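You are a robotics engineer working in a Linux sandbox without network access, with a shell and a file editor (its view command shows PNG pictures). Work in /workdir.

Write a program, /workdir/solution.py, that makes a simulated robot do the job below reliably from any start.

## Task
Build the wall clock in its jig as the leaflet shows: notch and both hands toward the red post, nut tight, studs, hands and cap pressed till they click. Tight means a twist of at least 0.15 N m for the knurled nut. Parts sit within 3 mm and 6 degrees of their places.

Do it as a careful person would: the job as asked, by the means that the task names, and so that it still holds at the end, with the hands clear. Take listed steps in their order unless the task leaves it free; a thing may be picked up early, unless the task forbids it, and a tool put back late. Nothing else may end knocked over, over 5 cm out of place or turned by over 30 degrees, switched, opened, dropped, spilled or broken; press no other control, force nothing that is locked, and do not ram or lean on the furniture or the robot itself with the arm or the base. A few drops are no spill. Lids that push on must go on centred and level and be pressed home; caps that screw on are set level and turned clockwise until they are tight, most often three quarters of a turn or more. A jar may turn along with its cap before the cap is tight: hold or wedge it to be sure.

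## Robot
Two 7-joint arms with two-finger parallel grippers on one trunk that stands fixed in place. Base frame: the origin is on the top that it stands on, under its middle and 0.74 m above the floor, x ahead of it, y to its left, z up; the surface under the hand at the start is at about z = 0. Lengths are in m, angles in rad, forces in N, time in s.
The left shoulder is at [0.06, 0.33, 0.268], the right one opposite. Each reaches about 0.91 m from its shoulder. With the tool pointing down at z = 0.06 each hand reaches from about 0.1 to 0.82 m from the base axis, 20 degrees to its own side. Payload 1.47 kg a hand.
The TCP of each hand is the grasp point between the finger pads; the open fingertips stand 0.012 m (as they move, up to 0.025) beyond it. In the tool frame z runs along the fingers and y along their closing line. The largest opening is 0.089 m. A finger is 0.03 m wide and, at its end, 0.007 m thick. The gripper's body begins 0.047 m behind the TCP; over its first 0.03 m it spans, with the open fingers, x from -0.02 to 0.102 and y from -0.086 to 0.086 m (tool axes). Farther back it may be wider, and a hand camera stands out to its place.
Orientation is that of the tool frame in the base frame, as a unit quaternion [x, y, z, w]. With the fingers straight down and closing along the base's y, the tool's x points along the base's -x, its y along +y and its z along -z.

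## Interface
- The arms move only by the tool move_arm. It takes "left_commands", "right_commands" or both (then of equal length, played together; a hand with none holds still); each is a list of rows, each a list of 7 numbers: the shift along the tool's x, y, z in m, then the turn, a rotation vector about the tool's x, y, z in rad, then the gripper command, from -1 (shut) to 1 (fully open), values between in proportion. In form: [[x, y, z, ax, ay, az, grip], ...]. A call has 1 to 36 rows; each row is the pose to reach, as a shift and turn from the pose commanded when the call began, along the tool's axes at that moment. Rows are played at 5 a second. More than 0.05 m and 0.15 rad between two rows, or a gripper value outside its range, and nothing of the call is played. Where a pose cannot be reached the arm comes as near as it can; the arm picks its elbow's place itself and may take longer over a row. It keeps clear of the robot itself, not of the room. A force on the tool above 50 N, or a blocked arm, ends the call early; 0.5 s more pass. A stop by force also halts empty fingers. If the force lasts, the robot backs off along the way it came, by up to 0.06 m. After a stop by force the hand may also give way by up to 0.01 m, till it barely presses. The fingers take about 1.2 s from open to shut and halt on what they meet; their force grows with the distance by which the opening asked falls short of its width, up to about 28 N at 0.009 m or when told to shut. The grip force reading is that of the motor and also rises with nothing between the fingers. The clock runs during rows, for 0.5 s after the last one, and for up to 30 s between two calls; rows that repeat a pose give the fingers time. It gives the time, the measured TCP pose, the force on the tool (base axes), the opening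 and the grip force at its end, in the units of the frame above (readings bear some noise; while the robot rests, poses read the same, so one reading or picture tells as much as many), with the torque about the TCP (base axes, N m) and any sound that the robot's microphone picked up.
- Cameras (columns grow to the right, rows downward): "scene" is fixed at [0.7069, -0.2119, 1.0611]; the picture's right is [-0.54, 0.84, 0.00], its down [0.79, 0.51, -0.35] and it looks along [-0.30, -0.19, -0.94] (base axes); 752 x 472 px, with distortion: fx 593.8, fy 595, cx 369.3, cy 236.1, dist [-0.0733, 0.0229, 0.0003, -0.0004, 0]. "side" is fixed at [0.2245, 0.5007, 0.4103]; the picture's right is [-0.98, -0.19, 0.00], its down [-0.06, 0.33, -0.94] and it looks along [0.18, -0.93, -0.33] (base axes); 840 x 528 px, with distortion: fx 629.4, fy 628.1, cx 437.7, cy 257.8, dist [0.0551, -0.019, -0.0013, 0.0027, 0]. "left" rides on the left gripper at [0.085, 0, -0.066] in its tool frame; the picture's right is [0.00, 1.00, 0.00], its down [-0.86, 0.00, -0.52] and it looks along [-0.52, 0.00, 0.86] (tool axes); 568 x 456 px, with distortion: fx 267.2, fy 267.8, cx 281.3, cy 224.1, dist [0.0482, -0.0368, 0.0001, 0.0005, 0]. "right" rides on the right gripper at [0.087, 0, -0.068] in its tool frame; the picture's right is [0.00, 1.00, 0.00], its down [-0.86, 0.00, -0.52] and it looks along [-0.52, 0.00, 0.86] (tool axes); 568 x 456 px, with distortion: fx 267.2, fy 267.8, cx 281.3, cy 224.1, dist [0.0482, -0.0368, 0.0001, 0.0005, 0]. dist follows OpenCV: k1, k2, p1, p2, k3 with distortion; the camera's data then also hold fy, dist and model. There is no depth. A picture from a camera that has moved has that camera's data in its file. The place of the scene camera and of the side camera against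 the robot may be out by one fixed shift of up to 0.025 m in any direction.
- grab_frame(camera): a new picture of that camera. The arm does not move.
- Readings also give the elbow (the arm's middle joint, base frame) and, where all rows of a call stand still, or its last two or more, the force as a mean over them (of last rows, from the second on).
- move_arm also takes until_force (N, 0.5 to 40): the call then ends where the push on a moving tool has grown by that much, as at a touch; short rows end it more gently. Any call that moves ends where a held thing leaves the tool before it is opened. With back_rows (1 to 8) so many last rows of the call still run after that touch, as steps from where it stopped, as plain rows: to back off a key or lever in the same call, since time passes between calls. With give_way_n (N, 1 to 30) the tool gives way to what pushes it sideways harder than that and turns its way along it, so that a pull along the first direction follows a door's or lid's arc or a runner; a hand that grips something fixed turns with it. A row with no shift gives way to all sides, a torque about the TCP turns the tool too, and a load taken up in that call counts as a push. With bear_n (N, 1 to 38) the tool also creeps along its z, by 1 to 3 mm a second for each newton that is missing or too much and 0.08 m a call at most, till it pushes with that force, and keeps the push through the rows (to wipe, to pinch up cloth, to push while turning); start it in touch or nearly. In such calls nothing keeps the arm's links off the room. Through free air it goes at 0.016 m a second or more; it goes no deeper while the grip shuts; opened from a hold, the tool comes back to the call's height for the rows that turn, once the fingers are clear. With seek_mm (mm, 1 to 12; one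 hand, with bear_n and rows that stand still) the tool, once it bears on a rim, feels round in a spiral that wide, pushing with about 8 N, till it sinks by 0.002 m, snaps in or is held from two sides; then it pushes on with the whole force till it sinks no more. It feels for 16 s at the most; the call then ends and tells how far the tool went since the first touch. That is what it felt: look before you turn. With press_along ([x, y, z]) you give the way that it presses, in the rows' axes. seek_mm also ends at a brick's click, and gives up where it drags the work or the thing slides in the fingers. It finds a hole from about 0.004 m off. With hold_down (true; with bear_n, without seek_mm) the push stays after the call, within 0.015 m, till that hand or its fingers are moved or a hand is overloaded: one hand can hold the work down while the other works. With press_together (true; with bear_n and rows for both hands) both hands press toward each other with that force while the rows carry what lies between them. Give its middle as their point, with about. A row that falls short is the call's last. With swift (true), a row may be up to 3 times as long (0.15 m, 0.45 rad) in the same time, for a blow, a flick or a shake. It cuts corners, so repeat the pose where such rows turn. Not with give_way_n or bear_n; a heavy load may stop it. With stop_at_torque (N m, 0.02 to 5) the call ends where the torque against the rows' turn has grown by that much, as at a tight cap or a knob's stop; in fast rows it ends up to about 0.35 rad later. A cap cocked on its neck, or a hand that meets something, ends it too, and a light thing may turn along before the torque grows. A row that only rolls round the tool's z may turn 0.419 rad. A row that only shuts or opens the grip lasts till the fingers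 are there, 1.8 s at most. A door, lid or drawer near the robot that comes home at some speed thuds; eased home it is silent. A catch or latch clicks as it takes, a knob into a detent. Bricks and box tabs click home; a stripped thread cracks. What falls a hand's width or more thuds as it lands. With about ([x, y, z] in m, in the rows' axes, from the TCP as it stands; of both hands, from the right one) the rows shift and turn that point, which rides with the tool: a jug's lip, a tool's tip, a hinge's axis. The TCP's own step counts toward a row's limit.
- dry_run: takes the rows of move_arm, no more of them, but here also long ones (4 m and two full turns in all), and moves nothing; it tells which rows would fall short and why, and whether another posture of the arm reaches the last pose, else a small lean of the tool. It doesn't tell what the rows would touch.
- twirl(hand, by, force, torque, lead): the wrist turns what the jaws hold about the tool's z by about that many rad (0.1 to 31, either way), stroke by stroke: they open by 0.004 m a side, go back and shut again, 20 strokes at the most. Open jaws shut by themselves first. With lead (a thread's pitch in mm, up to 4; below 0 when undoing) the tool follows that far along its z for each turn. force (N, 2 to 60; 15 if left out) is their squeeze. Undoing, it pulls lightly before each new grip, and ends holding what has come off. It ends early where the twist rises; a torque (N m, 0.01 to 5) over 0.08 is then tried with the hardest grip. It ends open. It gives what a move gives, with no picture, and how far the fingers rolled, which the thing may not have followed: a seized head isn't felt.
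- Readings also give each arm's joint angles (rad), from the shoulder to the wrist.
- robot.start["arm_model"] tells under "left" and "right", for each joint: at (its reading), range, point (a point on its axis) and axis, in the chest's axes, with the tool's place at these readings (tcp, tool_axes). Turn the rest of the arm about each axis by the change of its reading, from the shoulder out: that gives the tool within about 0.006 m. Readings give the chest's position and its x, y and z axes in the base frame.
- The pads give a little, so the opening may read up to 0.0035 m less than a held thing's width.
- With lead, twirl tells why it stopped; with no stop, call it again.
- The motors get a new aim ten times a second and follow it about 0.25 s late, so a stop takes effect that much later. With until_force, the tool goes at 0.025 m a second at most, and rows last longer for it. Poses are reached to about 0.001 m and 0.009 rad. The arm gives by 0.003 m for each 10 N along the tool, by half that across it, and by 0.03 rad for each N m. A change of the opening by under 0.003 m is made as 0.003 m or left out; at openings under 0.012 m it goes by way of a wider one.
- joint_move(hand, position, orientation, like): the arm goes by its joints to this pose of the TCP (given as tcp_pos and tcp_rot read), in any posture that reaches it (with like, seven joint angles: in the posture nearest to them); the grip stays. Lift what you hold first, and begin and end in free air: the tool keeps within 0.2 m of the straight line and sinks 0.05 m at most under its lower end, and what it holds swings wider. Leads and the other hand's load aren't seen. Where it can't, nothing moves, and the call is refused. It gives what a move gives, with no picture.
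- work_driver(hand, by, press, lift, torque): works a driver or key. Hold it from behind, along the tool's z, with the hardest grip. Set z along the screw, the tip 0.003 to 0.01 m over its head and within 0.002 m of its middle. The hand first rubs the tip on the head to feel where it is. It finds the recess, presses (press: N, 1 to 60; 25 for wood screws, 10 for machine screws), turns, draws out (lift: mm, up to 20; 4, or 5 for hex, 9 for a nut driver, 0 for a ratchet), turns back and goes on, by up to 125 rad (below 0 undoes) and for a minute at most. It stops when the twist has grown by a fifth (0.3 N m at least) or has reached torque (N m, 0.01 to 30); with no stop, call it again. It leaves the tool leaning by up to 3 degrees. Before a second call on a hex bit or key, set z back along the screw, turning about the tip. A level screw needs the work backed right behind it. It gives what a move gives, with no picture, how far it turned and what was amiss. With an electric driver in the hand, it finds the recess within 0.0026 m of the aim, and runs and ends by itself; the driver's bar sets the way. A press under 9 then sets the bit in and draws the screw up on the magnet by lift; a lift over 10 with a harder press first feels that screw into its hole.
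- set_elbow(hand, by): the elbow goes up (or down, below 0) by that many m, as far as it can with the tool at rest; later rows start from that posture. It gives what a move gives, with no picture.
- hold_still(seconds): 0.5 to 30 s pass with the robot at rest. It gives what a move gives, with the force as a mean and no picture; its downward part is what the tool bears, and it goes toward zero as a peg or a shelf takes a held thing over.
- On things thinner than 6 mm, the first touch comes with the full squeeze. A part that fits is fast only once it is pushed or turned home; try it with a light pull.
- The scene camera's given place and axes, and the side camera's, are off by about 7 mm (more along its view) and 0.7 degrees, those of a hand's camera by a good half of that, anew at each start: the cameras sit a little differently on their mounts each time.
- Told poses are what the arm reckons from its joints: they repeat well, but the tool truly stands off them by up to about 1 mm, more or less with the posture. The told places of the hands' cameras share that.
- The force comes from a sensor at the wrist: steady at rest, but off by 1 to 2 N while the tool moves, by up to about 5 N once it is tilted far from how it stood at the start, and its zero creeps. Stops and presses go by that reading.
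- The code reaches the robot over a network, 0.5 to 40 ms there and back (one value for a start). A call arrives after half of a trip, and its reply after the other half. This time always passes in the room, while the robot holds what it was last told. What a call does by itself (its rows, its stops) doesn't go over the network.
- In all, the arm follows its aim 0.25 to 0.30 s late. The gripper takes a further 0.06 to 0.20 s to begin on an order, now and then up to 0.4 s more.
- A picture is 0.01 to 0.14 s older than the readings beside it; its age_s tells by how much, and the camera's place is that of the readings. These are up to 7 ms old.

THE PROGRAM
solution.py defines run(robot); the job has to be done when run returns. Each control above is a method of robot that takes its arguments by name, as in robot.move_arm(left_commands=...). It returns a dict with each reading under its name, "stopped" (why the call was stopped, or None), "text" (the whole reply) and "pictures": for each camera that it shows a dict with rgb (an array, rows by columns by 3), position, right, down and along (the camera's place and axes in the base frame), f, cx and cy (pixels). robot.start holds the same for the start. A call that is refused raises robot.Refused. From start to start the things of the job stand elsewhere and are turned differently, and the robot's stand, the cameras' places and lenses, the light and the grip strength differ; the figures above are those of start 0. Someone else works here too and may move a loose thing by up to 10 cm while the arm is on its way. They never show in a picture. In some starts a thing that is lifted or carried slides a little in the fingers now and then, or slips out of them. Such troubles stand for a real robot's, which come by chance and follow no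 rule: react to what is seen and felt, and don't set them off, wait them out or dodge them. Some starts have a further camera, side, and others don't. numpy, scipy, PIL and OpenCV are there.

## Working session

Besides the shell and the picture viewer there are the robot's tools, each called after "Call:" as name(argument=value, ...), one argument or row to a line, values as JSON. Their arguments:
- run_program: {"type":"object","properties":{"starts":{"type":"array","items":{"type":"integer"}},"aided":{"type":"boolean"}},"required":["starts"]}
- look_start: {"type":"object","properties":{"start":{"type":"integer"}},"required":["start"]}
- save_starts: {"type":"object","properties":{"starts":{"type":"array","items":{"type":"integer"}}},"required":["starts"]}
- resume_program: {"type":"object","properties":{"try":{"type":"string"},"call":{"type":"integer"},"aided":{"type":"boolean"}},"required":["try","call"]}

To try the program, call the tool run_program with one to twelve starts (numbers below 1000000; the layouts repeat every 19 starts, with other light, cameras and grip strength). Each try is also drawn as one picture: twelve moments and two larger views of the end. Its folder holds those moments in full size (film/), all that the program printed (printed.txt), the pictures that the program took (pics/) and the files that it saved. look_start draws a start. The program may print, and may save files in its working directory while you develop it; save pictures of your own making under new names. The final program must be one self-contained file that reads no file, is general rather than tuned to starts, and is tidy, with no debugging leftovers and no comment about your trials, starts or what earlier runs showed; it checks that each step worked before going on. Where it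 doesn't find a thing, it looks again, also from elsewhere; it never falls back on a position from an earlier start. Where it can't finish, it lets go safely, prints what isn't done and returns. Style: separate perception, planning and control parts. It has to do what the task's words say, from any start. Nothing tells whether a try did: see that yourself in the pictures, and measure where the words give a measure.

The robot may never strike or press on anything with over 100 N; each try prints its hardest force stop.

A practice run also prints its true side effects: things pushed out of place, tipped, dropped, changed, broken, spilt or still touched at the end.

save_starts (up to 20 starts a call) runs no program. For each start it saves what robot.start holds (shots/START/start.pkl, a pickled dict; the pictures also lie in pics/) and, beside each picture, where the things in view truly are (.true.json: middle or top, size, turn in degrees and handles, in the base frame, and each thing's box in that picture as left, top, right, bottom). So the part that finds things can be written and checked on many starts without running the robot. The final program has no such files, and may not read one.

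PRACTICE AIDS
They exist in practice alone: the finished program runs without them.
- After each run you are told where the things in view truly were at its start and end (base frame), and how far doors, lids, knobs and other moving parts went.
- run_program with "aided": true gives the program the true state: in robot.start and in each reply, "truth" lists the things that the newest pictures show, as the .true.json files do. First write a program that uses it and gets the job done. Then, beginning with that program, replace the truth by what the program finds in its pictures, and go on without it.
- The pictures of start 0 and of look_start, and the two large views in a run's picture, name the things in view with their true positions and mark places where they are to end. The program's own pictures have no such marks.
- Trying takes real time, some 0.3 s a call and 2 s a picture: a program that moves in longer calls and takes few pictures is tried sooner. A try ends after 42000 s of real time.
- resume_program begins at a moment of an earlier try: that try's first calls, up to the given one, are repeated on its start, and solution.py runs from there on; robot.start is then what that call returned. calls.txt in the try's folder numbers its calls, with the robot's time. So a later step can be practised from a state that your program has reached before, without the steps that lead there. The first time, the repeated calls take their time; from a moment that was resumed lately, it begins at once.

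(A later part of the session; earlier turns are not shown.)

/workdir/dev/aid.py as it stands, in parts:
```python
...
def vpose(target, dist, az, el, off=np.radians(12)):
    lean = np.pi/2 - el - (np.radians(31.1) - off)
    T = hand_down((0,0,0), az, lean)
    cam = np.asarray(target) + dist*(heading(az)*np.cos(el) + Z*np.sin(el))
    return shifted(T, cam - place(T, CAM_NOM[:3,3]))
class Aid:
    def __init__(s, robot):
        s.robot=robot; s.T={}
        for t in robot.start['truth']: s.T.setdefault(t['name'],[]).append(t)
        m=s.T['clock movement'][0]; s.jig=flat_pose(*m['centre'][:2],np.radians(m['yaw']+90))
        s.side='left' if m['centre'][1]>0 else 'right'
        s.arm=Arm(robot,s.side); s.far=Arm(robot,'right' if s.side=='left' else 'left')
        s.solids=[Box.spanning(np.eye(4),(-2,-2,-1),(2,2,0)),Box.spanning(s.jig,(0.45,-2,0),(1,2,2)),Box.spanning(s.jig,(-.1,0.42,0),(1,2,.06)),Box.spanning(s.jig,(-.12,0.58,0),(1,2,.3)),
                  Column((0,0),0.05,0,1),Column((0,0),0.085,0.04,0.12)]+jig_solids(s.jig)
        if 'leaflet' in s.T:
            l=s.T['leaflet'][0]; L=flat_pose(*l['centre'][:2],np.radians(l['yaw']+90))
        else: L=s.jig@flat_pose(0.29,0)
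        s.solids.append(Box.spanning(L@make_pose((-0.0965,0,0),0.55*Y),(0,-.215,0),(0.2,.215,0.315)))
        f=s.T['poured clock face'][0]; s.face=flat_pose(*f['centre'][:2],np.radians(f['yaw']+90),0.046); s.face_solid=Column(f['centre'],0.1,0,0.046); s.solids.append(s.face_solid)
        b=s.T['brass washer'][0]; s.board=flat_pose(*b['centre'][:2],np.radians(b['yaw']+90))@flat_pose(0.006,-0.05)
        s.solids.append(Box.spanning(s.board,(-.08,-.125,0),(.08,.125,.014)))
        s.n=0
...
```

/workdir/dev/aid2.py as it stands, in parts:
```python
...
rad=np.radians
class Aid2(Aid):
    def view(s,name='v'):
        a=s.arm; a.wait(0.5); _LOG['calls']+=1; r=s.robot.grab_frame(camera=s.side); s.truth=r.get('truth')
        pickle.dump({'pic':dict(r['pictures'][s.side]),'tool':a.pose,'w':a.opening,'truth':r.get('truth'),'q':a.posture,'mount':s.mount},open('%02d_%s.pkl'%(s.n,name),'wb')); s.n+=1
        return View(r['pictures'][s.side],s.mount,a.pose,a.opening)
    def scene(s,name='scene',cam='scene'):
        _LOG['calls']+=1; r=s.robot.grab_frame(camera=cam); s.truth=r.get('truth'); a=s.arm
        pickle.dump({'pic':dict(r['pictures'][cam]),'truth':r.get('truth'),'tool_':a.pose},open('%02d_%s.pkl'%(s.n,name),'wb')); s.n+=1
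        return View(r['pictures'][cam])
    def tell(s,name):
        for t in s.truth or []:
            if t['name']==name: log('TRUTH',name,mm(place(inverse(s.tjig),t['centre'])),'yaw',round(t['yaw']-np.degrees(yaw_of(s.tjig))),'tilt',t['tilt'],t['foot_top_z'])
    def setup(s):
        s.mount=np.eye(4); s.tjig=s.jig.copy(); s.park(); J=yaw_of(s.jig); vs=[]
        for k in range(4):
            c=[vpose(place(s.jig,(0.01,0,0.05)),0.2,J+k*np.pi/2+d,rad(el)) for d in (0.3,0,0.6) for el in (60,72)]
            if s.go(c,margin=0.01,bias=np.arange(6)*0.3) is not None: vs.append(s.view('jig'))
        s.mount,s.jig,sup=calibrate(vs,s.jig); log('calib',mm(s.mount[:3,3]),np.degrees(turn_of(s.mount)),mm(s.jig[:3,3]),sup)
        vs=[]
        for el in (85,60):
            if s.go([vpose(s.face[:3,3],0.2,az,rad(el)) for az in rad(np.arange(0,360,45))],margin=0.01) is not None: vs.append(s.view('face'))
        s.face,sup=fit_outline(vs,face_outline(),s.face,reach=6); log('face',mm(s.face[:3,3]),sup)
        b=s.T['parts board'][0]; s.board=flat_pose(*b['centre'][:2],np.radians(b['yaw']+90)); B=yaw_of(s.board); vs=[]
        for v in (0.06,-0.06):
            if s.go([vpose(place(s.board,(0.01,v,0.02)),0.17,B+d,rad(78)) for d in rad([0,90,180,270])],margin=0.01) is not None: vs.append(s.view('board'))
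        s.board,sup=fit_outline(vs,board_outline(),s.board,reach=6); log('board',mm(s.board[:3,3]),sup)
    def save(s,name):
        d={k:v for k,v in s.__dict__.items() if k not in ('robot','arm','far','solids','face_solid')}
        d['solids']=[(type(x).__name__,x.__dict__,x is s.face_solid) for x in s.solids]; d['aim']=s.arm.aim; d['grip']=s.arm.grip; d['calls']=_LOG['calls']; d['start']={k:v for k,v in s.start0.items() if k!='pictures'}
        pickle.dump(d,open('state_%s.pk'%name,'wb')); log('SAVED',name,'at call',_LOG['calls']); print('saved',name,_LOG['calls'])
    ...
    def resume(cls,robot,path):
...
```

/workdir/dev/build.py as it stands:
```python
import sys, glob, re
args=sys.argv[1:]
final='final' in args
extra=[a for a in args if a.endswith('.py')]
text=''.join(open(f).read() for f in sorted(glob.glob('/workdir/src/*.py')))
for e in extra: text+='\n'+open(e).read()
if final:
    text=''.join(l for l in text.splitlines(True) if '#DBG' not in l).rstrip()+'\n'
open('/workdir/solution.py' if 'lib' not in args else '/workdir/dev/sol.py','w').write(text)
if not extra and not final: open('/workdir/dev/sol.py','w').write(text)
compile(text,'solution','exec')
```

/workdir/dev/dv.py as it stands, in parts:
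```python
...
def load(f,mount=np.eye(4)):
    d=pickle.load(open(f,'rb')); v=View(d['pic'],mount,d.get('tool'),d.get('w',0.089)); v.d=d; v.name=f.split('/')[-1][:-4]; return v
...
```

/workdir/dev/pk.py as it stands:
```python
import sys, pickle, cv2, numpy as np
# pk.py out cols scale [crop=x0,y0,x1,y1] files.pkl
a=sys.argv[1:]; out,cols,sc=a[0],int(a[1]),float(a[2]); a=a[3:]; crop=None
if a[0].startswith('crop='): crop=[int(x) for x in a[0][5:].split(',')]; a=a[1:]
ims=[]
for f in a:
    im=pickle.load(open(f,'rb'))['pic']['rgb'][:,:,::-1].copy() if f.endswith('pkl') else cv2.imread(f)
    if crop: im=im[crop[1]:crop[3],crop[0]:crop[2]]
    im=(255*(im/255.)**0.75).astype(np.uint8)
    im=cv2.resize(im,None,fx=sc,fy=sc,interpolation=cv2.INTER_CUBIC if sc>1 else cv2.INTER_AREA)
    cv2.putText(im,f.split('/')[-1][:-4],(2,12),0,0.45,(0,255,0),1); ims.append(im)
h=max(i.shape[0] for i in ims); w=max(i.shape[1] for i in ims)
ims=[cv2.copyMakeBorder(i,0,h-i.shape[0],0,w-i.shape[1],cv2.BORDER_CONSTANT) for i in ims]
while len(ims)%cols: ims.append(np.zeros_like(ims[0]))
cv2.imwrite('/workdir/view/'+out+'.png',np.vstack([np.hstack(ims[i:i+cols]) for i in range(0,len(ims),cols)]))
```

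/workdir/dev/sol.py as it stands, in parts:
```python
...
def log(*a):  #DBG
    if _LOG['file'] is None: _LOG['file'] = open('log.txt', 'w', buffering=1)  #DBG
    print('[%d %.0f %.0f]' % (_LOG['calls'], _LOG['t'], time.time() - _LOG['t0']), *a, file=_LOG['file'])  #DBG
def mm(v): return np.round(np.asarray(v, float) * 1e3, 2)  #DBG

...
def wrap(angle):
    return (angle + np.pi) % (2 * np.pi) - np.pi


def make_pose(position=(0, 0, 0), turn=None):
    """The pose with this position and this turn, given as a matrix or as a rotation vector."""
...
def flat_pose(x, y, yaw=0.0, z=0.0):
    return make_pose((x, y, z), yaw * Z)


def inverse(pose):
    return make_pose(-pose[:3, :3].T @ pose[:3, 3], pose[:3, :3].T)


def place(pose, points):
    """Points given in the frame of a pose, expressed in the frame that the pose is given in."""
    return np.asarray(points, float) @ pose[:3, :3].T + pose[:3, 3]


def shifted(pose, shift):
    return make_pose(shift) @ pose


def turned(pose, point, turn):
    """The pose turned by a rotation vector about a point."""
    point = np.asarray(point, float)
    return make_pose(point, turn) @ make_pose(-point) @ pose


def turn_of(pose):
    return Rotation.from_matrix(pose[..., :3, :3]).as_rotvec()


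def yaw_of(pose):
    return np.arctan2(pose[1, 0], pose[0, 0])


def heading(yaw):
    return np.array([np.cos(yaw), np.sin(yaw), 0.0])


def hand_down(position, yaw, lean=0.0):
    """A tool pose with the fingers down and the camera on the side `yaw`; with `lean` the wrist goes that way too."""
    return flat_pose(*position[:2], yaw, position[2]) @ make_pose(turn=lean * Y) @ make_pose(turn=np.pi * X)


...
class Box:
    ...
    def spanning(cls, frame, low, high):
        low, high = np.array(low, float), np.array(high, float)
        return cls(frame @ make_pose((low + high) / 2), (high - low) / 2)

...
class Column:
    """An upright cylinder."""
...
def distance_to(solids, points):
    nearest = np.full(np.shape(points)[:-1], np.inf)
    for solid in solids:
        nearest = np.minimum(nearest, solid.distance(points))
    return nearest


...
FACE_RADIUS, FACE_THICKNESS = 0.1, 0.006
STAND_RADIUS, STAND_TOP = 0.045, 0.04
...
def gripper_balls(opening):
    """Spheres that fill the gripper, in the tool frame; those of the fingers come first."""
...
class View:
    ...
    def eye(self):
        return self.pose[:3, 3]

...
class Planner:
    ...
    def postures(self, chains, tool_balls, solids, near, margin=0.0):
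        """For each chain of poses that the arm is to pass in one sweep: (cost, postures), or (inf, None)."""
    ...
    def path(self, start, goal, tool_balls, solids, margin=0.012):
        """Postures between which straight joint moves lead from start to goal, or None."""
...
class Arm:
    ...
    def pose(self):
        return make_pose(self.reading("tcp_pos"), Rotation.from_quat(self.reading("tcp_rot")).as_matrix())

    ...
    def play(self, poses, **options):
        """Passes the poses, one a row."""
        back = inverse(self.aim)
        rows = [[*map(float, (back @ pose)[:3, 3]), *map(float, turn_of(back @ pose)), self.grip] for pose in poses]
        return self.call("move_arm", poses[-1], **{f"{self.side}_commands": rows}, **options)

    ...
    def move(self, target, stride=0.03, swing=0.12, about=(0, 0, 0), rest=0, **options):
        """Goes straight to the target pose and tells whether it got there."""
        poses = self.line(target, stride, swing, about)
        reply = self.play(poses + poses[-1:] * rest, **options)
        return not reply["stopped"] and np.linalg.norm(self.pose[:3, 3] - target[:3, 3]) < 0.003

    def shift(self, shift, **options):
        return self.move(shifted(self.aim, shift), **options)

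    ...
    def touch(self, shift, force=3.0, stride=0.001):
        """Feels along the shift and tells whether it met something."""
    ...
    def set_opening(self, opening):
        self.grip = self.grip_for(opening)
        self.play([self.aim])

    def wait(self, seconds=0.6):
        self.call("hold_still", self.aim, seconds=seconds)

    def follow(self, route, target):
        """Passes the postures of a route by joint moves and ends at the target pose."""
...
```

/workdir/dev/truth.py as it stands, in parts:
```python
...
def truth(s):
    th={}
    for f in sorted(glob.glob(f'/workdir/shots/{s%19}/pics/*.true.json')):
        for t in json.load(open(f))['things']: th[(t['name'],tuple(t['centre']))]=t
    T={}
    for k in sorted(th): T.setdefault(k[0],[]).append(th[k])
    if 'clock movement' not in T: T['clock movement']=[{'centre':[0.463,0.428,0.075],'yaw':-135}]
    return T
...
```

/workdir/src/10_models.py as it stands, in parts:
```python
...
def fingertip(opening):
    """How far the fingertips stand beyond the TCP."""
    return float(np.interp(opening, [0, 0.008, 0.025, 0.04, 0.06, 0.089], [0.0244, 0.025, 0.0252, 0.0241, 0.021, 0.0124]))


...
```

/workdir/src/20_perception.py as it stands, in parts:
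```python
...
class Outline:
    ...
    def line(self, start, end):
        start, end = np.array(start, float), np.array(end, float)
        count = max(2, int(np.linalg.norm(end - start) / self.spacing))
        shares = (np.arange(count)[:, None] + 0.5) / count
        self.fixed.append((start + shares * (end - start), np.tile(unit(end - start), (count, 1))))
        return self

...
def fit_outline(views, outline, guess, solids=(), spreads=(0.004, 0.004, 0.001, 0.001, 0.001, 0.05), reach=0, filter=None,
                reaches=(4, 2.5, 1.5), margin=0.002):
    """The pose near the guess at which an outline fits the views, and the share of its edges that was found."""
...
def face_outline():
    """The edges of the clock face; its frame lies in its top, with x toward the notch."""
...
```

View /workdir/view/a.png

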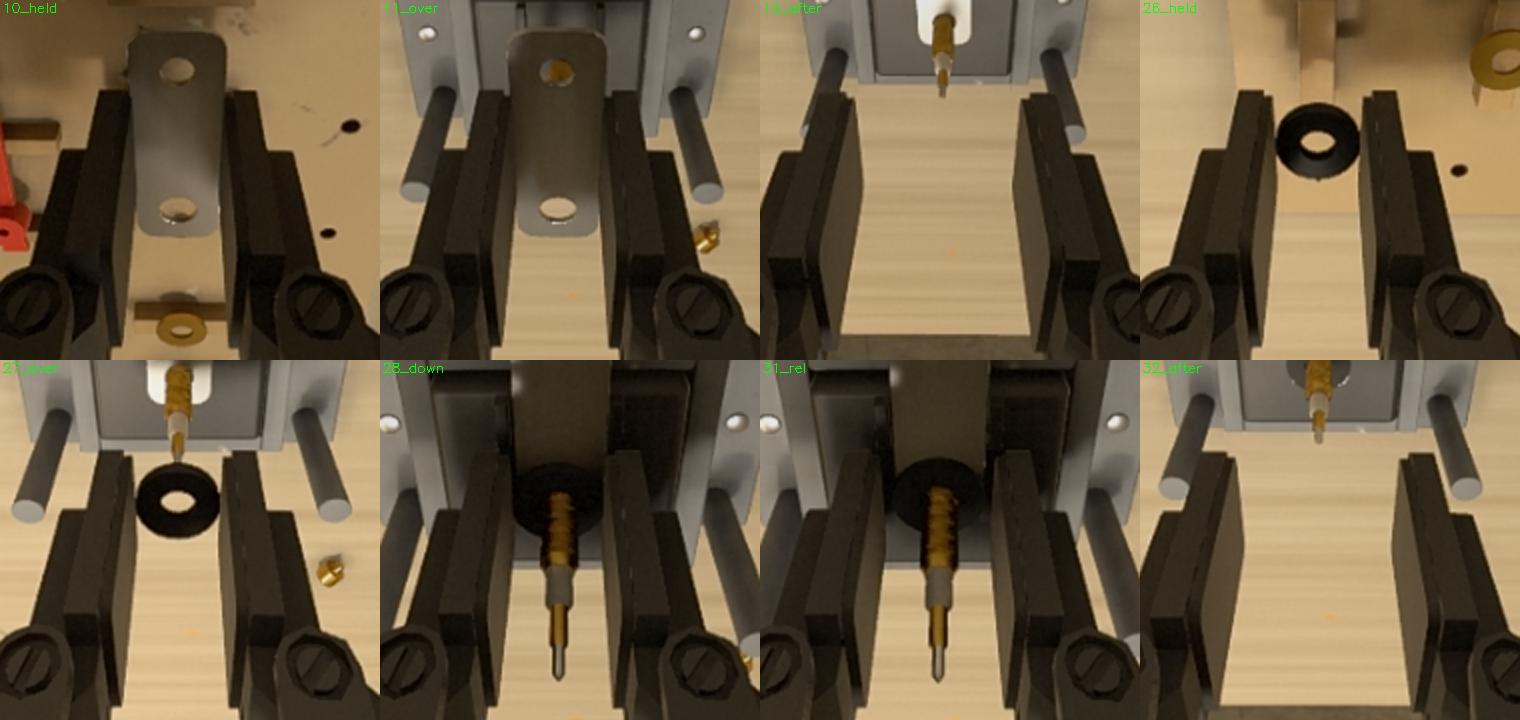

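```bash
cd /workdir
cat >> dev/aid2.py <<'EOF'
def pinch(face,phi,pitch,side,depth=0.016,lift=0.0):
    """tool pose pinching the rim of face (top frame) from azimuth phi"""
    out=heading(phi); z=-out*np.cos(pitch)-Z*np.sin(pitch); y=side*(Z*np.cos(pitch)-out*np.sin(pitch))
    return face@make_pose(out*FACE_RADIUS+(lift-FACE_THICKNESS/2)*Z+z*(depth-0.025),np.array([np.cross(y,z),y,z]).T)
def tipped(face,phi,angle):
    out=heading(phi); return face@turned(np.eye(4),-out*STAND_RADIUS-FACE_THICKNESS*Z,angle*np.cross(out,Z))
EOF
cat > dev/fake.py <<'EOF'
import sys; sys.path.insert(0,'/workdir/dev')
import pickle, truth as tr
ns={'__name__':'x'}
exec(''.join(open('/workdir/dev/'+f).read() for f in ('sol.py','aid.py','aid2.py')),ns); ns['log']=lambda *a:None
globals().update({k:v for k,v in ns.items() if not k.startswith('__')})
class Fake:
    def __init__(s,k):
        s.start=pickle.load(open(f'/workdir/shots/{k}/start.pkl','rb')); s.start['truth']=[{**t,'name':n} for n,v in tr.truth(k).items() for t in v]
def aid(k):
    s=Aid2(Fake(k)); b=s.T['parts board'][0]; s.board=flat_pose(*b['centre'][:2],np.radians(b['yaw']+90)); s.solids.append(Box.spanning(s.board,(-.025,-.115,0),(.07,.11,.029))); return s
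EOF
cat > dev/t4.py <<'EOF'
from fake import *
for k in range(19):
    s=aid(k); a=s.arm; solids=[x for x in s.solids if x is not s.face_solid]+[Column(s.face[:3,3],.045,0,.04)]
    seat=s.jig@make_pose(0.072*Z); opts=[(p,sd) for p in rad(np.arange(0,360,10)) for sd in (1,-1)]
    pick=lambda p,sd:[pinch(s.face,p,rad(21),sd,-0.01),pinch(s.face,p,rad(21),sd),pinch(tipped(s.face,p,rad(7)),p,0,sd),pinch(shifted(s.face,.075*Z),p,0,sd)]
    put=lambda p,sd:[pinch(shifted(seat,.045*Z),p,0,sd),pinch(seat,p,0,sd),pinch(seat,p,0,sd,-.01)]
    t=time.time(); B=gripper_balls(0.016)
    r1=a.planner.postures([pick(*o) for o in opts],B,solids,a.posture,0.002); r2=a.planner.postures([put(*o) for o in opts],B,solids,a.posture,0.002)
    r3=a.planner.postures([pick(*o)+put(*o) for o in opts],B,solids,a.posture,0.002)
    f=lambda r:' '.join('%d%s'%(round(np.degrees(o[0])),'+' if o[1]>0 else '-') for o,x in zip(opts,r) if x[0]<3)
    rng=lambda r:sorted({round(np.degrees(o[0])) for o,x in zip(opts,r) if x[0]<3})
    print(k,s.side,'yaw',round(np.degrees(wrap(yaw_of(s.face)-yaw_of(s.jig)))),'pick',rng(r1),'put',rng(r2),'BOTH',f(r3),'best %.2f'%min(x[0] for x in r3))
EOF
cd dev; python3 build.py lib; time python3 t4.py | sed 's/, /,/g'
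```

```text
0 right yaw -31 pick [240,250,260,270,340] put [190,200,210] BOTH  best inf
1 right yaw -3 pick [230,240,250,310,320] put [200,210,240,250] BOTH 240+ 240- 250+ best 0.22Traceback (most recent call last):
  File "/workdir/dev/t4.py", line 3, in <module>
    s=aid(k); a=s.arm; solids=[x for x in s.solids if x is not s.face_solid]+[Column(s.face[:3,3],.045,0,.04)]
  File "/workdir/dev/fake.py", line 10, in aid
    s=Aid2(Fake(k)); b=s.T['parts board'][0]; s.board=flat_pose(*b['centre'][:2],np.radians(b['yaw']+90)); s.solids.append(Box.spanning(s.board,(-.025,-.115,0),(.07,.11,.029))); return s
                       ~~~^^^^^^^^^^^^^^^
KeyError: 'parts board'

real	0m7.968s
user	0m7.536s
sys	0m0.394s
```

```bash
cd /workdir/dev && python3 - <<'EOF'
t=open('fake.py').read()
t=t.replace("b=s.T['parts board'][0]; s.board=flat_pose(*b['centre'][:2],np.radians(b['yaw']+90)); ","")
open('fake.py','w').write(t)
t=open('aid.py').read()
t=t.replace("b=s.T['brass washer'][0]; s.board=flat_pose(*b['centre'][:2],np.radians(b['yaw']+90))@flat_pose(0.006,-0.05)",
"n,o=next((n,o) for n,o in (('parts board',(0,0)),('brass washer',(.005,-.048)),('rubber washer',(.005,-.1))) if n in s.T); b=s.T[n][0]; s.board=flat_pose(*b['centre'][:2],np.radians(b['yaw']+90))@flat_pose(*o)")
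open('aid.py','w').write(t)
t=open('t4.py').read()
t=t.replace("print(k,s.side,","print(k,s.side,'sh',np.round(place(inverse(s.jig),a.kinematics.shoulder)[:2],2),'face',np.round(place(inverse(s.jig),s.face[:3,3])[:2],2),")
open('t4.py','w').write(t)
EOF
time python3 t4.py | sed 's/, /,/g'
```

```text
0 right sh [ 0.22 -0.35] face [-0.01  0.24] yaw -31 pick [240,250,260,270,340] put [190,200,210] BOTH  best inf
1 right sh [ 0.27 -0.35] face [-0.05  0.28] yaw -3 pick [230,240,250,310,320] put [200,210,240,250] BOTH 240+ 240- 250+ best 0.22
2 left sh [-0.27 -0.15] face [-0.1   0.16] yaw 5 pick [110,120,130,140,150,160,170,180,190,200] put [150,160,170,180] BOTH 150+ 150- 160+ 160- 170+ 170- 180+ best 0.10
3 left sh [-0.22 -0.35] face [0.06 0.26] yaw 3 pick [170,180,190,200,210,220,290] put [150,160,170,180,190,200,210] BOTH 180+ 180- 190+ 190- 200+ 200- 210+ best 0.12
4 left sh [-0.27 -0.35] face [-0.03  0.18] yaw 15 pick [140,150,160,170,180,190,200,210,220] put [150,160,170,180,190,200,210] BOTH 150+ 150- 160+ 160- 170+ 170- 180+ 180- 190+ 190- 200+ 200- 210+ 210- best 0.12
5 right sh [ 0.27 -0.4 ] face [-0.05  0.21] yaw 36 pick [190,200,210,220] put [210] BOTH 210+ best 0.21
6 left sh [-0.22 -0.4 ] face [0.01 0.27] yaw -29 pick [210,220,230,240,250,260,330] put [150,160,170,180,190,200,210] BOTH  best inf
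7 left sh [-0.27 -0.25] face [-0.1   0.21] yaw -31 pick [180,190,200,210,220,230,240,250,260,300] put [150,160,170,180,190] BOTH  best inf
8 right sh [ 0.27 -0.35] face [-0.    0.29] yaw 29 pick [190,200,210,220,280] put [200,210] BOTH 200+ 200- 210+ best 0.22
9 left sh [-0.27 -0.35] face [0.01 0.2 ] yaw -12 pick [170,180,190,200,210,220,230,240] put [150,160,170,180,190,200,210] BOTH 190+ 190- 200+ 200- 210+ 210- best 0.12
10 right sh [ 0.22 -0.35] face [-0.05  0.28] yaw 25 pick [200,210,220,290] put [190,200,210] BOTH 200+ 200- 210+ 210- best 0.21
11 left sh [-0.22 -0.3 ] face [-0.03  0.25] yaw 22 pick [140,150,160,170,180,190,200,210,220,290] put [120,150,160,170,180,190,200,290,300] BOTH 150+ 150- 160+ 160- 170+ 170- 180+ 180- 190+ 190- 200+ 200- 290- best 0.10
12 right sh [ 0.27 -0.35] face [0.03 0.28] yaw 34 pick [180,190,200] put [200,210] BOTH 200+ best 0.45
13 left sh [-0.27 -0.15] face [-0.06  0.22] yaw 6 pick [120,130,140,150,160,170,180,190,200] put [150,160,170,180] BOTH 150+ 150- 160+ 160- 170+ 170- 180+ best 0.09
14 left sh [-0.27 -0.35] face [-0.    0.29] yaw -2 pick [180,190,200,210,220,230,240,310] put [150,160,170,180,190,200,210] BOTH 200+ 200- 210+ 210- best 0.17
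15 right sh [ 0.22 -0.35] face [-0.02  0.27] yaw -35 pick [250,260,270,280] put [190,200,210,240] BOTH  best inf
16 left sh [-0.22 -0.35] face [-0.11  0.29] yaw 21 pick [160,170,180,190,200,210,220,230,250] put [150,160,170,180,190,200,210] BOTH 170+ 170- 180+ 180- 190+ 190- 200+ 200- 210+ 210- best 0.10
17 right sh [ 0.22 -0.3 ] face [-0.11  0.2 ] yaw 36 pick [180,190,200,210,220,230,350] put [60,190,200,210] BOTH 190+ 190- 200+ 200- 210+ 210- best 0.18
18 right sh [ 0.27 -0.4 ] face [0.01 0.21] yaw 5 pick [210,220,230] put [210] BOTH 210+ 210- best 0.25
real	1m11.694s
user	1m10.095s
sys	0m1.323s
```

```bash
cd /workdir/dev && python3 - <<'EOF'
t=open('aid2.py').read()
a=t.index('def pinch('); b=t.index('def tipped')
t=t[:a]+'''def pinch(face,phi,pitch,side,depth=0.016,skew=0.0):
    """tool pose pinching the rim of face (top frame) at azimuth phi"""
    out=heading(phi); z=-heading(phi+skew); y=side*Z; rim=out*FACE_RADIUS-FACE_THICKNESS/2*Z
    return face@turned(make_pose(rim+z*(depth-0.025),np.array([np.cross(y,z),y,z]).T),rim,pitch*np.cross(out,Z))
'''+t[b:]
open('aid2.py','w').write(t)
EOF
cat > t4.py <<'EOF'
from fake import *
for k in range(19):
    s=aid(k); a=s.arm; solids=[x for x in s.solids if x is not s.face_solid]+[Column(s.face[:3,3],.045,0,.04)]
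    seat=s.jig@make_pose(0.072*Z); opts=[(p,sd,sk) for p in rad(np.arange(0,360,10)) for sd in (1,-1) for sk in rad([-40,-20,0,20,40])]
    pick=lambda p,sd,sk:[pinch(s.face,p,rad(22),sd,-0.015,sk),pinch(s.face,p,rad(22),sd,.016,sk),pinch(tipped(s.face,p,rad(8)),p,0,sd,.016,sk),pinch(shifted(s.face,.075*Z),p,0,sd,.016,sk)]
    put=lambda p,sd,sk:[pinch(shifted(seat,.045*Z),p,0,sd,.016,sk),pinch(seat,p,0,sd,.016,sk),pinch(seat,p,0,sd,-.015,sk)]
    t=time.time(); B=gripper_balls(0.016); ch=np.array([pick(*o)+put(*o) for o in opts])
    cl=(distance_to(solids,np.einsum('nsab,mb->nsma',ch[...,:3,:3],B[:,:3])+ch[:,:,None,:3,3])-B[:,3]).min((1,2)); idx=np.where(cl>0.002)[0]
    r3=a.planner.postures(ch[idx],B,solids,a.posture,0.002)
    good=[(opts[i],r[0],cl[i]) for i,r in zip(idx,r3) if r[0]<3]; good.sort(key=lambda g:(abs(g[0][2]),g[1]))
    print(k,s.side,len(idx),len(good),' '.join('%d%s%d(%.1f,%.0f)'%(round(np.degrees(o[0])),'A' if o[1]>0 else 'B',round(np.degrees(o[2])),c,d*1e3) for o,c,d in good[:9]),'%.1fs'%(time.time()-t))
EOF
time python3 t4.py
```

```text
0 right 49 0  1.0s
1 right 87 12 250A0(0.2,5) 240A0(0.2,5) 240B0(0.3,5) 240A20(0.2,7) 250A-20(0.2,7) 250B-20(0.3,7) 210A40(0.2,3) 200A40(0.2,3) 260A-40(0.3,3) 2.1s
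2 left 72 27 160B0(0.1,9) 150B0(0.1,5) 170B0(0.2,9) 160A0(0.2,8) 150A0(0.2,5) 170A0(0.3,9) 180A0(0.9,9) 180B-20(0.1,7) 170B-20(0.1,7) 3.3s
3 left 54 34 190B0(0.1,9) 180B0(0.1,9) 200B0(0.1,9) 190A0(0.2,9) 180A0(0.2,9) 200A0(0.2,9) 210A0(0.6,5) 210B-20(0.1,7) 200B-20(0.1,7) 2.7s
4 left 72 56 180B0(0.1,9) 170B0(0.1,9) 160B0(0.1,9) 150B0(0.1,5) 190B0(0.1,9) 200B0(0.2,9) 180A0(0.2,9) 170A0(0.2,9) 160A0(0.2,9) 3.5s
5 right 68 9 210A0(0.2,5) 210A20(0.2,6) 200A20(0.2,7) 190A20(0.2,7) 190B20(0.3,7) 190A40(0.2,3) 180A40(0.2,3) 170A40(0.3,3) 170B40(0.4,3) 2.0s
6 left 39 0  1.2s
7 left 80 0  2.5s
8 right 76 11 210A0(0.2,5) 210B0(0.3,2) 200A0(1.2,9) 200B0(1.2,4) 200A20(0.2,7) 190A20(0.2,7) 180A40(0.2,3) 170A40(0.2,3) 180B40(0.3,3) 2.0s
9 left 75 20 190B0(0.1,9) 200B0(0.2,9) 190A0(0.2,9) 200A0(0.2,9) 210B0(1.0,5) 210A0(1.1,5) 210B-20(0.1,7) 180B20(0.1,7) 210A-20(0.2,7) 2.6s
10 right 85 23 210A0(0.2,5) 200A0(0.2,9) 210B0(0.3,5) 200B0(0.3,9) 210A20(0.2,6) 200A20(0.2,7) 190A20(0.2,7) 180A20(0.2,7) 210A-20(0.2,7) 2.0s
11 left 78 56 170B0(0.1,9) 160B0(0.1,9) 180B0(0.1,9) 150B0(0.1,5) 190B0(0.1,9) 290B0(0.2,6) 170A0(0.2,9) 160A0(0.2,9) 180A0(0.2,9) 3.5s
12 right 62 6 200A0(1.1,5) 200B0(1.2,6) 190A20(0.2,7) 190B20(0.3,7) 170A40(0.2,3) 170B40(0.3,3) 1.8s
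13 left 87 35 160B0(0.1,9) 150B0(0.1,5) 170B0(0.2,9) 160A0(0.2,9) 150A0(0.2,5) 170A0(0.3,9) 180A0(0.8,9) 180B-20(0.1,7) 170B-20(0.1,7) 3.5s
14 left 68 10 200B0(0.2,9) 200A0(0.3,9) 210B0(1.0,5) 210A0(1.1,5) 190B20(0.3,7) 190A20(0.4,7) 180B40(0.6,3) 180A40(0.7,3) 240B-40(1.1,3) 2.3s
15 right 52 0  1.1s
16 left 81 42 190B0(0.1,9) 180B0(0.1,9) 170B0(0.1,9) 200B0(0.1,9) 180A0(0.2,9) 170A0(0.2,9) 190A0(0.2,9) 200A0(0.2,9) 210B0(0.5,5) 2.6s
17 right 82 32 210A0(0.2,5) 200A0(0.2,9) 190A0(0.2,9) 210B0(0.3,5) 200B0(0.3,9) 190B0(0.3,9) 190A20(0.2,7) 200A20(0.2,7) 180A20(0.2,7) 2.7s
18 right 68 10 210A0(0.2,5) 210B0(0.3,5) 210A20(0.2,6) 200A20(0.2,7) 200A40(0.2,3) 190A40(0.2,3) 180A40(0.2,3) 240A-40(0.3,3) 180B40(0.3,3) 1.6s
real	0m44.645s
user	0m43.775s
sys	0m0.819s
```

```bash
cd /workdir
cat > dev/e8.py <<'EOF'
def look_face(s,guess,reach=6):
    vs=[]
    for el in (85,62):
        if s.go([vpose(guess[:3,3],0.2,az,rad(el)) for az in rad(np.arange(0,360,45))],margin=0.01) is not None: vs.append(s.view('face'))
    s.tell('poured clock face'); t=[t for t in s.truth if t['name']=='poured clock face'][0]; guess=flat_pose(*guess[:2,3],rad(t['yaw']+90),guess[2,3])
    F,sup=fit_outline(vs,face_outline(),guess,reach=reach); log('face',mm(F[:3,3]),np.degrees(turn_of(F)),sup); return F
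def go(robot):
    s=Aid2.resume(robot,'/workdir/runs/010_start0/state_rubber_done.pk'); a=s.arm; s.n=40
    a.set_opening(0.065); tip=fingertip(0.065); turn=rad(50); top=s.face[:3,3]+tip*Z
    c=[[hand_down(top+0.02*Z,y),hand_down(top+0.006*Z,y+turn/2),hand_down(top+0.006*Z,y+turn)] for y in rad(np.arange(0,360,30))]
    i=s.go(c,margin=0.002); a.touch(-0.03*Z,3,0.002); log('touch z',mm(a.pose[2,3]-tip))
    a.play(a.line(turned(a.aim,top,turn*Z),swing=0.06),bear_n=6); a.shift(0.03*Z); s.scene(); s.tell('poured clock face'); s.tell('drying stand')
    s.face=look_face(s,s.face); s.face=flat_pose(*s.face[:2,3],yaw_of(s.face),s.face[2,3]); s.scene('scene_stand'); a.wait(.5); s.save('spun')
    solids=[x for x in s.solids if x is not s.face_solid]+[Column(s.face[:3,3],.045,0,.04)]
    seat=s.jig@make_pose(0.072*Z); opts=[(p,sd) for p in rad(np.arange(0,360,10)) for sd in (1,-1)]
    pick=lambda p,sd:[pinch(s.face,p,rad(22),sd,-0.015),pinch(s.face,p,rad(22),sd,.016),pinch(tipped(s.face,p,rad(8)),p,0,sd),pinch(shifted(s.face,.075*Z),p,0,sd)]
    put=lambda p,sd:[pinch(shifted(seat,.045*Z),p,0,sd),pinch(seat,p,0,sd),pinch(seat,p,0,sd,-.015)]
    B=gripper_balls(0.018); r=a.planner.postures([pick(*o)+put(*o) for o in opts],B,solids,a.posture,0.002); i=int(np.argmin([x[0] for x in r])); p,sd=opts[i]; log('grasp',np.degrees(p),sd,r[i])
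    a.set_opening(0.018); K=pick(p,sd); U=put(p,sd)
    route=a.planner.path(a.posture,r[i][1][0],B,s.solids); a.follow(route,K[0]); s.view('pinch0')
    a.move(K[1],stride=0.003,until_force=4); s.view('pinch1'); s.scene('side','side'); s.tell('poured clock face')
    def scoop(f):
        tilt=rad(8)*f; pitch=rad(22)*(1-f); F=tipped(s.face,p,tilt); T=pinch(F,p,pitch,sd)
        return shifted(T,sd*T[:3,1]*0.006*min(1,3*f)*(1-0.3*f)*0)
    a.play([scoop(f) for f in np.linspace(0,1,13)[1:]]); s.scene('side','side'); s.tell('poured clock face')
    a.set_opening(0); a.wait(.5); s.view('pinch2'); s.tell('poured clock face'); held=inverse(K[2])@tipped(s.face,p,rad(8))
    a.move(K[3],stride=0.012,swing=0.04); s.scene('side','side'); s.tell('poured clock face')
    a.move(U[0],stride=0.02,swing=0.06); a.wait(.6); s.view('pinch3'); s.scene('scene_over'); s.tell('poured clock face'); log('expected',mm(place(inverse(s.jig),(a.pose@held)[:3,3])),np.degrees(turn_of(inverse(s.jig)@a.pose@held)))
    s.held=held; s.U=U; s.p,s.sd=p,sd; a.wait(.5); s.save('face_over')
EOF
python3 dev/build.py dev/aid.py dev/aid2.py dev/e8.py
```

```text
(no output)
```

Call:
resume_program(
  try="010_start0",
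  call=128,
  aided=true,
)

```text
start 0: the program ran to its end; ended at 166 s after 15 calls; force stops 0; side effects: none; picture: runs/011_start0/film.png
truly, at the start (base frame, m): steel hanger middle [0.224, -0.141, 0.023], turned 45.0 degrees; rubber washer middle [0.354, -0.269, 0.024], turned 135.0 degrees; poured clock face middle [0.636, -0.592, 0.043], turned 104.0 degrees; brass washer middle [0.317, -0.233, 0.023], turned 135.0 degrees; knurled nut middle [0.146, -0.052, 0.005], turned 89.0 degrees; hour stud middle [0.417, -0.111, 0.006], turned -117.0 degrees; hour stud middle [0.334, -0.421, 0.006], turned 151.0 degrees; hour stud middle [0.52, -0.254, 0.006], turned 13.0 degrees; hour stud middle [0.257, -0.405, 0.006], turned -51.0 degrees; short hour hand middle [0.295, -0.291, 0.026], turned 45.0 degrees; long minute hand middle [0.21, -0.207, 0.026], turned 45.0 degrees; white cap middle [0.196, -0.318, 0.006], turned 131.0 degrees; leaflet middle [0.268, -0.665, 0.133], turned 144.0 degrees; clock movement middle [0.463, -0.428, 0.075], turned 135.0 degrees; parts board middle [0.279, -0.202, 0.011], turned 135.0 degrees
truly, at the end (base frame, m): steel hanger middle [0.449, -0.442, 0.062], turned 135.0 degrees; rubber washer middle [0.464, -0.428, 0.064], turned 135.0 degrees; poured clock face middle [0.635, -0.588, 0.043], turned 122.0 degrees; brass washer middle [0.317, -0.233, 0.023], turned 135.0 degrees; knurled nut middle [0.146, -0.052, 0.005], turned 89.0 degrees; hour stud middle [0.417, -0.111, 0.006], turned -117.0 degrees; hour stud middle [0.334, -0.421, 0.006], turned 151.0 degrees; hour stud middle [0.52, -0.254, 0.006], turned 13.0 degrees; hour stud middle [0.257, -0.405, 0.006], turned -51.0 degrees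; short hour hand middle [0.295, -0.291, 0.026], turned 45.0 degrees; long minute hand middle [0.21, -0.207, 0.026], turned 45.0 degrees; white cap middle [0.196, -0.318, 0.006], turned 131.0 degrees; drying stand middle [0.636, -0.592, 0.02], turned 104.0 degrees; white tip cap middle [0.802, -0.735, 0.025], turned 135.0 degrees; clock movement middle [0.464, -0.428, 0.075], turned 135.0 degrees; navy tip cap middle [0.787, -0.783, 0.025], turned 135.0 degrees
saved spun 142
EXC
```

```bash
cd /workdir && cut -c1-260 runs/011_start0/log.txt | tail -32
```

```text
[129 148 86]     move_arm  p [ 464.6 -427.8  150.6]  F [-0.1 -0.1  0. ] w 64.2 
[130 150 87]     joint_move  p [ 638.  -593.    86.4]  F [0.2 0.  0.3] w 64.2 
[131 153 89]     move_arm {'until_force': 3} p [ 638.1 -591.9   66.9] OFF [ -0.4   -0.3  -10.41] 0.003 F [-0.3  0.3  1.2] w 64.2 stopped in row 12 (right hand): the force on the tool changed by as much as was asked; the commanded pose now lies on the row's lin
[131 153 89] touch z 47.38
[132 157 92]     move_arm {'bear_n': 6} p [ 639.  -590.9   66.8] OFF [-1.17 -1.22  0.1 ] 0.006 F [0.  2.2 6.3] w 65.4 
[133 158 93]     move_arm  p [ 637.5 -592.2   93.5] OFF [1.55 1.25 3.3 ] 0.001 F [-0.2  0.   0.3] w 64.2 
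[134 158 94] TRUTH poured clock face [ -8.49 234.76  43.  ] yaw 257 tilt 0 [0.04, 0.046]
[134 158 94] TRUTH drying stand [ -6.36 238.29  20.  ] yaw 239 tilt 0 [0.0, 0.04]
[135 159 94]     joint_move  p [ 637.1 -542.6  159.7]  F [-0.3 -0.2  0.4] w 64.2 
[136 160 95]     hold_still {'seconds': 0.5} p [ 637.6 -542.4  160.5]  F [-0.4 -0.1  0.2] w 64.2 
[138 161 96]     joint_move  p [ 638.2 -590.9  170.7]  F [-0.1  0.   0.1] w 64.2 
[139 162 96]     hold_still {'seconds': 0.5} p [ 638.3 -590.8  170.6]  F [-0.3  0.1  0.1] w 64.2 
[140 162 97] TRUTH poured clock face [ -8.49 234.76  43.  ] yaw 257 tilt 0 [0.04, 0.046]
[140 162 97] face [ 636.67 -587.46   47.12] [  -0.0099   -0.0611 -147.5049] 0.9169329073482428
[142 163 98]     hold_still {'seconds': 0.5} p [ 638.3 -590.7  170.7]  F [-0.1  0.1  0.2] w 64.2 
[142 163 98] SAVED spun at call 142
[142 163 99] grasp 0.0 1 (inf, None)
[143 166 100]     move_arm  p [ 638.3 -590.7  170.6]  F [-0.1  0.3  0.2] w 17.9 
[143 166 100] Traceback (most recent call last):
  File "solution.py", line 947, in run
    try: go(robot)
         ~~^^^^^^^
  File "solution.py", line 975, in go
    route=a.planner.path(a.posture,r[i][1][0],B,s.solids); a.follow(route,K[0]); s.view('pinch0')
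                                   ~~~~~~~^^^
TypeError: 'NoneType' object is not subscriptable
```

```bash
cd /workdir && python3 - <<'EOF'
t=open('dev/e8.py').read()
a=t.index("    s=Aid2.resume"); b=t.index("    s.face=look_face")
t=t[:a]+'''    s=Aid2.resume(robot,'/workdir/runs/011_start0/state_spun.pk'); a=s.arm; s.n=44
    a.set_opening(0.05); tip=fingertip(0.05); turn=rad(36)
    def hook(f,h,sd,flip): return s.face@flat_pose(0,0,f*turn)@hand_down((0.0945+0.015,sd*0.0285,tip+h),flip)
    opts=[(sd,fl) for sd in (1,-1) for fl in (0,np.pi)]
    i=s.go([[hook(0,.02,*o),hook(.5,.007,*o),hook(1,.007,*o)] for o in opts],margin=0.002); o=opts[i]
    a.move(hook(0,.004,*o)); a.move(hook(0,-.007,*o),stride=0.002,until_force=3); s.view('hook')
    a.play([hook(f,-.007,*o) for f in np.linspace(0,1,16)[1:]]); s.view('hook'); a.shift(0.03*Z); s.tell('poured clock face'); s.tell('drying stand')
'''+t[b:]
open('dev/e8.py','w').write(t)
EOF
python3 dev/build.py dev/aid.py dev/aid2.py dev/e8.py
```

```text
(no output)
```

Call:
resume_program(
  try="011_start0",
  call=142,
  aided=true,
)

```text
start 0: the program ran to its end; ended at 211 s after 43 calls; force stops 0; side effects: clock face is still touched; picture: runs/012_start0/film.png
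truly, at the start (base frame, m): steel hanger middle [0.224, -0.141, 0.023], turned 45.0 degrees; rubber washer middle [0.354, -0.269, 0.024], turned 135.0 degrees; poured clock face middle [0.636, -0.592, 0.043], turned 104.0 degrees; brass washer middle [0.317, -0.233, 0.023], turned 135.0 degrees; knurled nut middle [0.146, -0.052, 0.005], turned 89.0 degrees; hour stud middle [0.417, -0.111, 0.006], turned -117.0 degrees; hour stud middle [0.334, -0.421, 0.006], turned 151.0 degrees; hour stud middle [0.52, -0.254, 0.006], turned 13.0 degrees; hour stud middle [0.257, -0.405, 0.006], turned -51.0 degrees; short hour hand middle [0.295, -0.291, 0.026], turned 45.0 degrees; long minute hand middle [0.21, -0.207, 0.026], turned 45.0 degrees; white cap middle [0.196, -0.318, 0.006], turned 131.0 degrees; leaflet middle [0.268, -0.665, 0.133], turned 144.0 degrees; clock movement middle [0.463, -0.428, 0.075], turned 135.0 degrees; parts board middle [0.279, -0.202, 0.011], turned 135.0 degrees
truly, at the end (base frame, m): steel hanger middle [0.449, -0.442, 0.062], turned 135.0 degrees; rubber washer middle [0.464, -0.428, 0.064], turned 135.0 degrees; poured clock face middle [0.464, -0.428, 0.113], turned 135.0 degrees; brass washer middle [0.317, -0.233, 0.023], turned 135.0 degrees; knurled nut middle [0.146, -0.052, 0.005], turned 89.0 degrees; hour stud middle [0.417, -0.111, 0.006], turned -117.0 degrees; hour stud middle [0.334, -0.421, 0.006], turned 151.0 degrees; hour stud middle [0.52, -0.254, 0.006], turned 13.0 degrees; hour stud middle [0.257, -0.405, 0.006], turned -51.0 degrees; short hour hand middle [0.295, -0.291, 0.026], turned 45.0 degrees; long minute hand middle [0.21, -0.207, 0.026], turned 45.0 degrees; white cap middle [0.196, -0.318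, 0.006], turned 131.0 degrees; clock movement middle [0.464, -0.428, 0.075], turned 135.0 degrees; parts board middle [0.279, -0.202, 0.011], turned 135.0 degrees; drying stand middle [0.636, -0.592, 0.02], turned 104.0 degrees; leaflet middle [0.268, -0.665, 0.133], turned 144.0 degrees
saved spun 160
saved face_over 185
```

```bash
cd /workdir && grep -v '\]     [jh]' runs/012_start0/log.txt | cut -c1-150 | grep -v array | tail -32; cd runs/012_start0; ls *.pkl | tr '\n' ' '; cd ../..; python3 dev/pk.py a 3 0.75 runs/012_start0/*_{hook,side,pinch2,pinch3,scene_over}.pkl
```

```text
[143 164 14]     move_arm  p [ 638.5 -590.7  170.6]  F [0.  0.1 0. ] w 49.8 
[145 167 16]     move_arm  p [ 559.3 -671.5   73.6]  F [ 0.  -0.5  0.4] w 49.8 
[146 169 18]     move_arm {'until_force': 3} p [ 558.2 -672.1   61. ] OFF [ 2.16 -0.74  1.67] 0.003 F [-0.1  0.1  0.3] w 49.8 
[149 174 24]     move_arm  p [ 623.4 -699.2   63.6]  F [-0.4 -0.1  0.3] w 49.8 
[152 176 27]     move_arm  p [ 622.5 -699.2   91.6]  F [-0.4 -0.1  0. ] w 49.8 
[152 176 27] TRUTH poured clock face [ -9.9 239.   43. ] yaw 291 tilt 0 [0.04, 0.046]
[152 176 27] TRUTH drying stand [ -6.36 238.29  20.  ] yaw 239 tilt 0 [0.0, 0.04]
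[158 183 31] TRUTH poured clock face [ -9.9 239.   43. ] yaw 290 tilt 0 [0.04, 0.046]
[158 183 31] face [ 640.57 -589.34   47.07] [   0.03     -0.0509 -114.4173] 0.8881685575364667
[160 184 32] SAVED spun at call 160
[161 186 35]     move_arm  p [ 637.6 -585.9  170.8]  F [-0.1  0.2  0.5] w 17.5 
[168 196 41]     move_arm {'until_force': 4} p [ 629.9 -482.1   47.7]  F [-0.8 -0.1  0.5] w 17.5 
[171 197 43] TRUTH poured clock face [ -9.9 239.   43. ] yaw 290 tilt 0 [0.04, 0.046]
[172 200 46]     move_arm  p [ 629.5 -482.7   65.3]  F [-0.9  0.   0.3] w 17.5 
[173 200 47] TRUTH poured clock face [ -9.9 239.   47. ] yaw 291 tilt 7 [0.028, 0.065]
[174 201 48]     move_arm  p [ 629.5 -482.7   64.9]  F [-0.6  0.   0.9] w 6.1 
[177 203 50] TRUTH poured clock face [ -9.19 239.71  48.  ] yaw 291 tilt 9 [0.024, 0.073]
[178 205 51]     move_arm  p [ 630.  -481.1  119.5]  F [-0.9 -0.1 -0.4] w 6.1 
[179 205 52] TRUTH poured clock face [ -9.9 239.  118. ] yaw 290 tilt 1 [0.113, 0.123]
[180 208 55]     move_arm  p [ 492.5 -322.7  113.9]  F [-0.7 -0.1 -0.7] w 6.1 
[184 210 57] TRUTH poured clock face [ -0.71   0.71 113.  ] yaw 270 tilt 1 [0.108, 0.118]
[184 210 57] expected [  0.6    0.28 116.82] [-0.0643 -0.0493 -0.1473]
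[185 211 58] SAVED face_over at call 185
44_hook.pkl 45_hook.pkl 46_face.pkl 47_face.pkl 48_scene_stand.pkl 49_pinch0.pkl 50_pinch1.pkl 51_side.pkl 52_side.pkl 53_pinch2.pkl 54_side.pkl 55_pinch3.pkl 56_scene_over.pkl 
```

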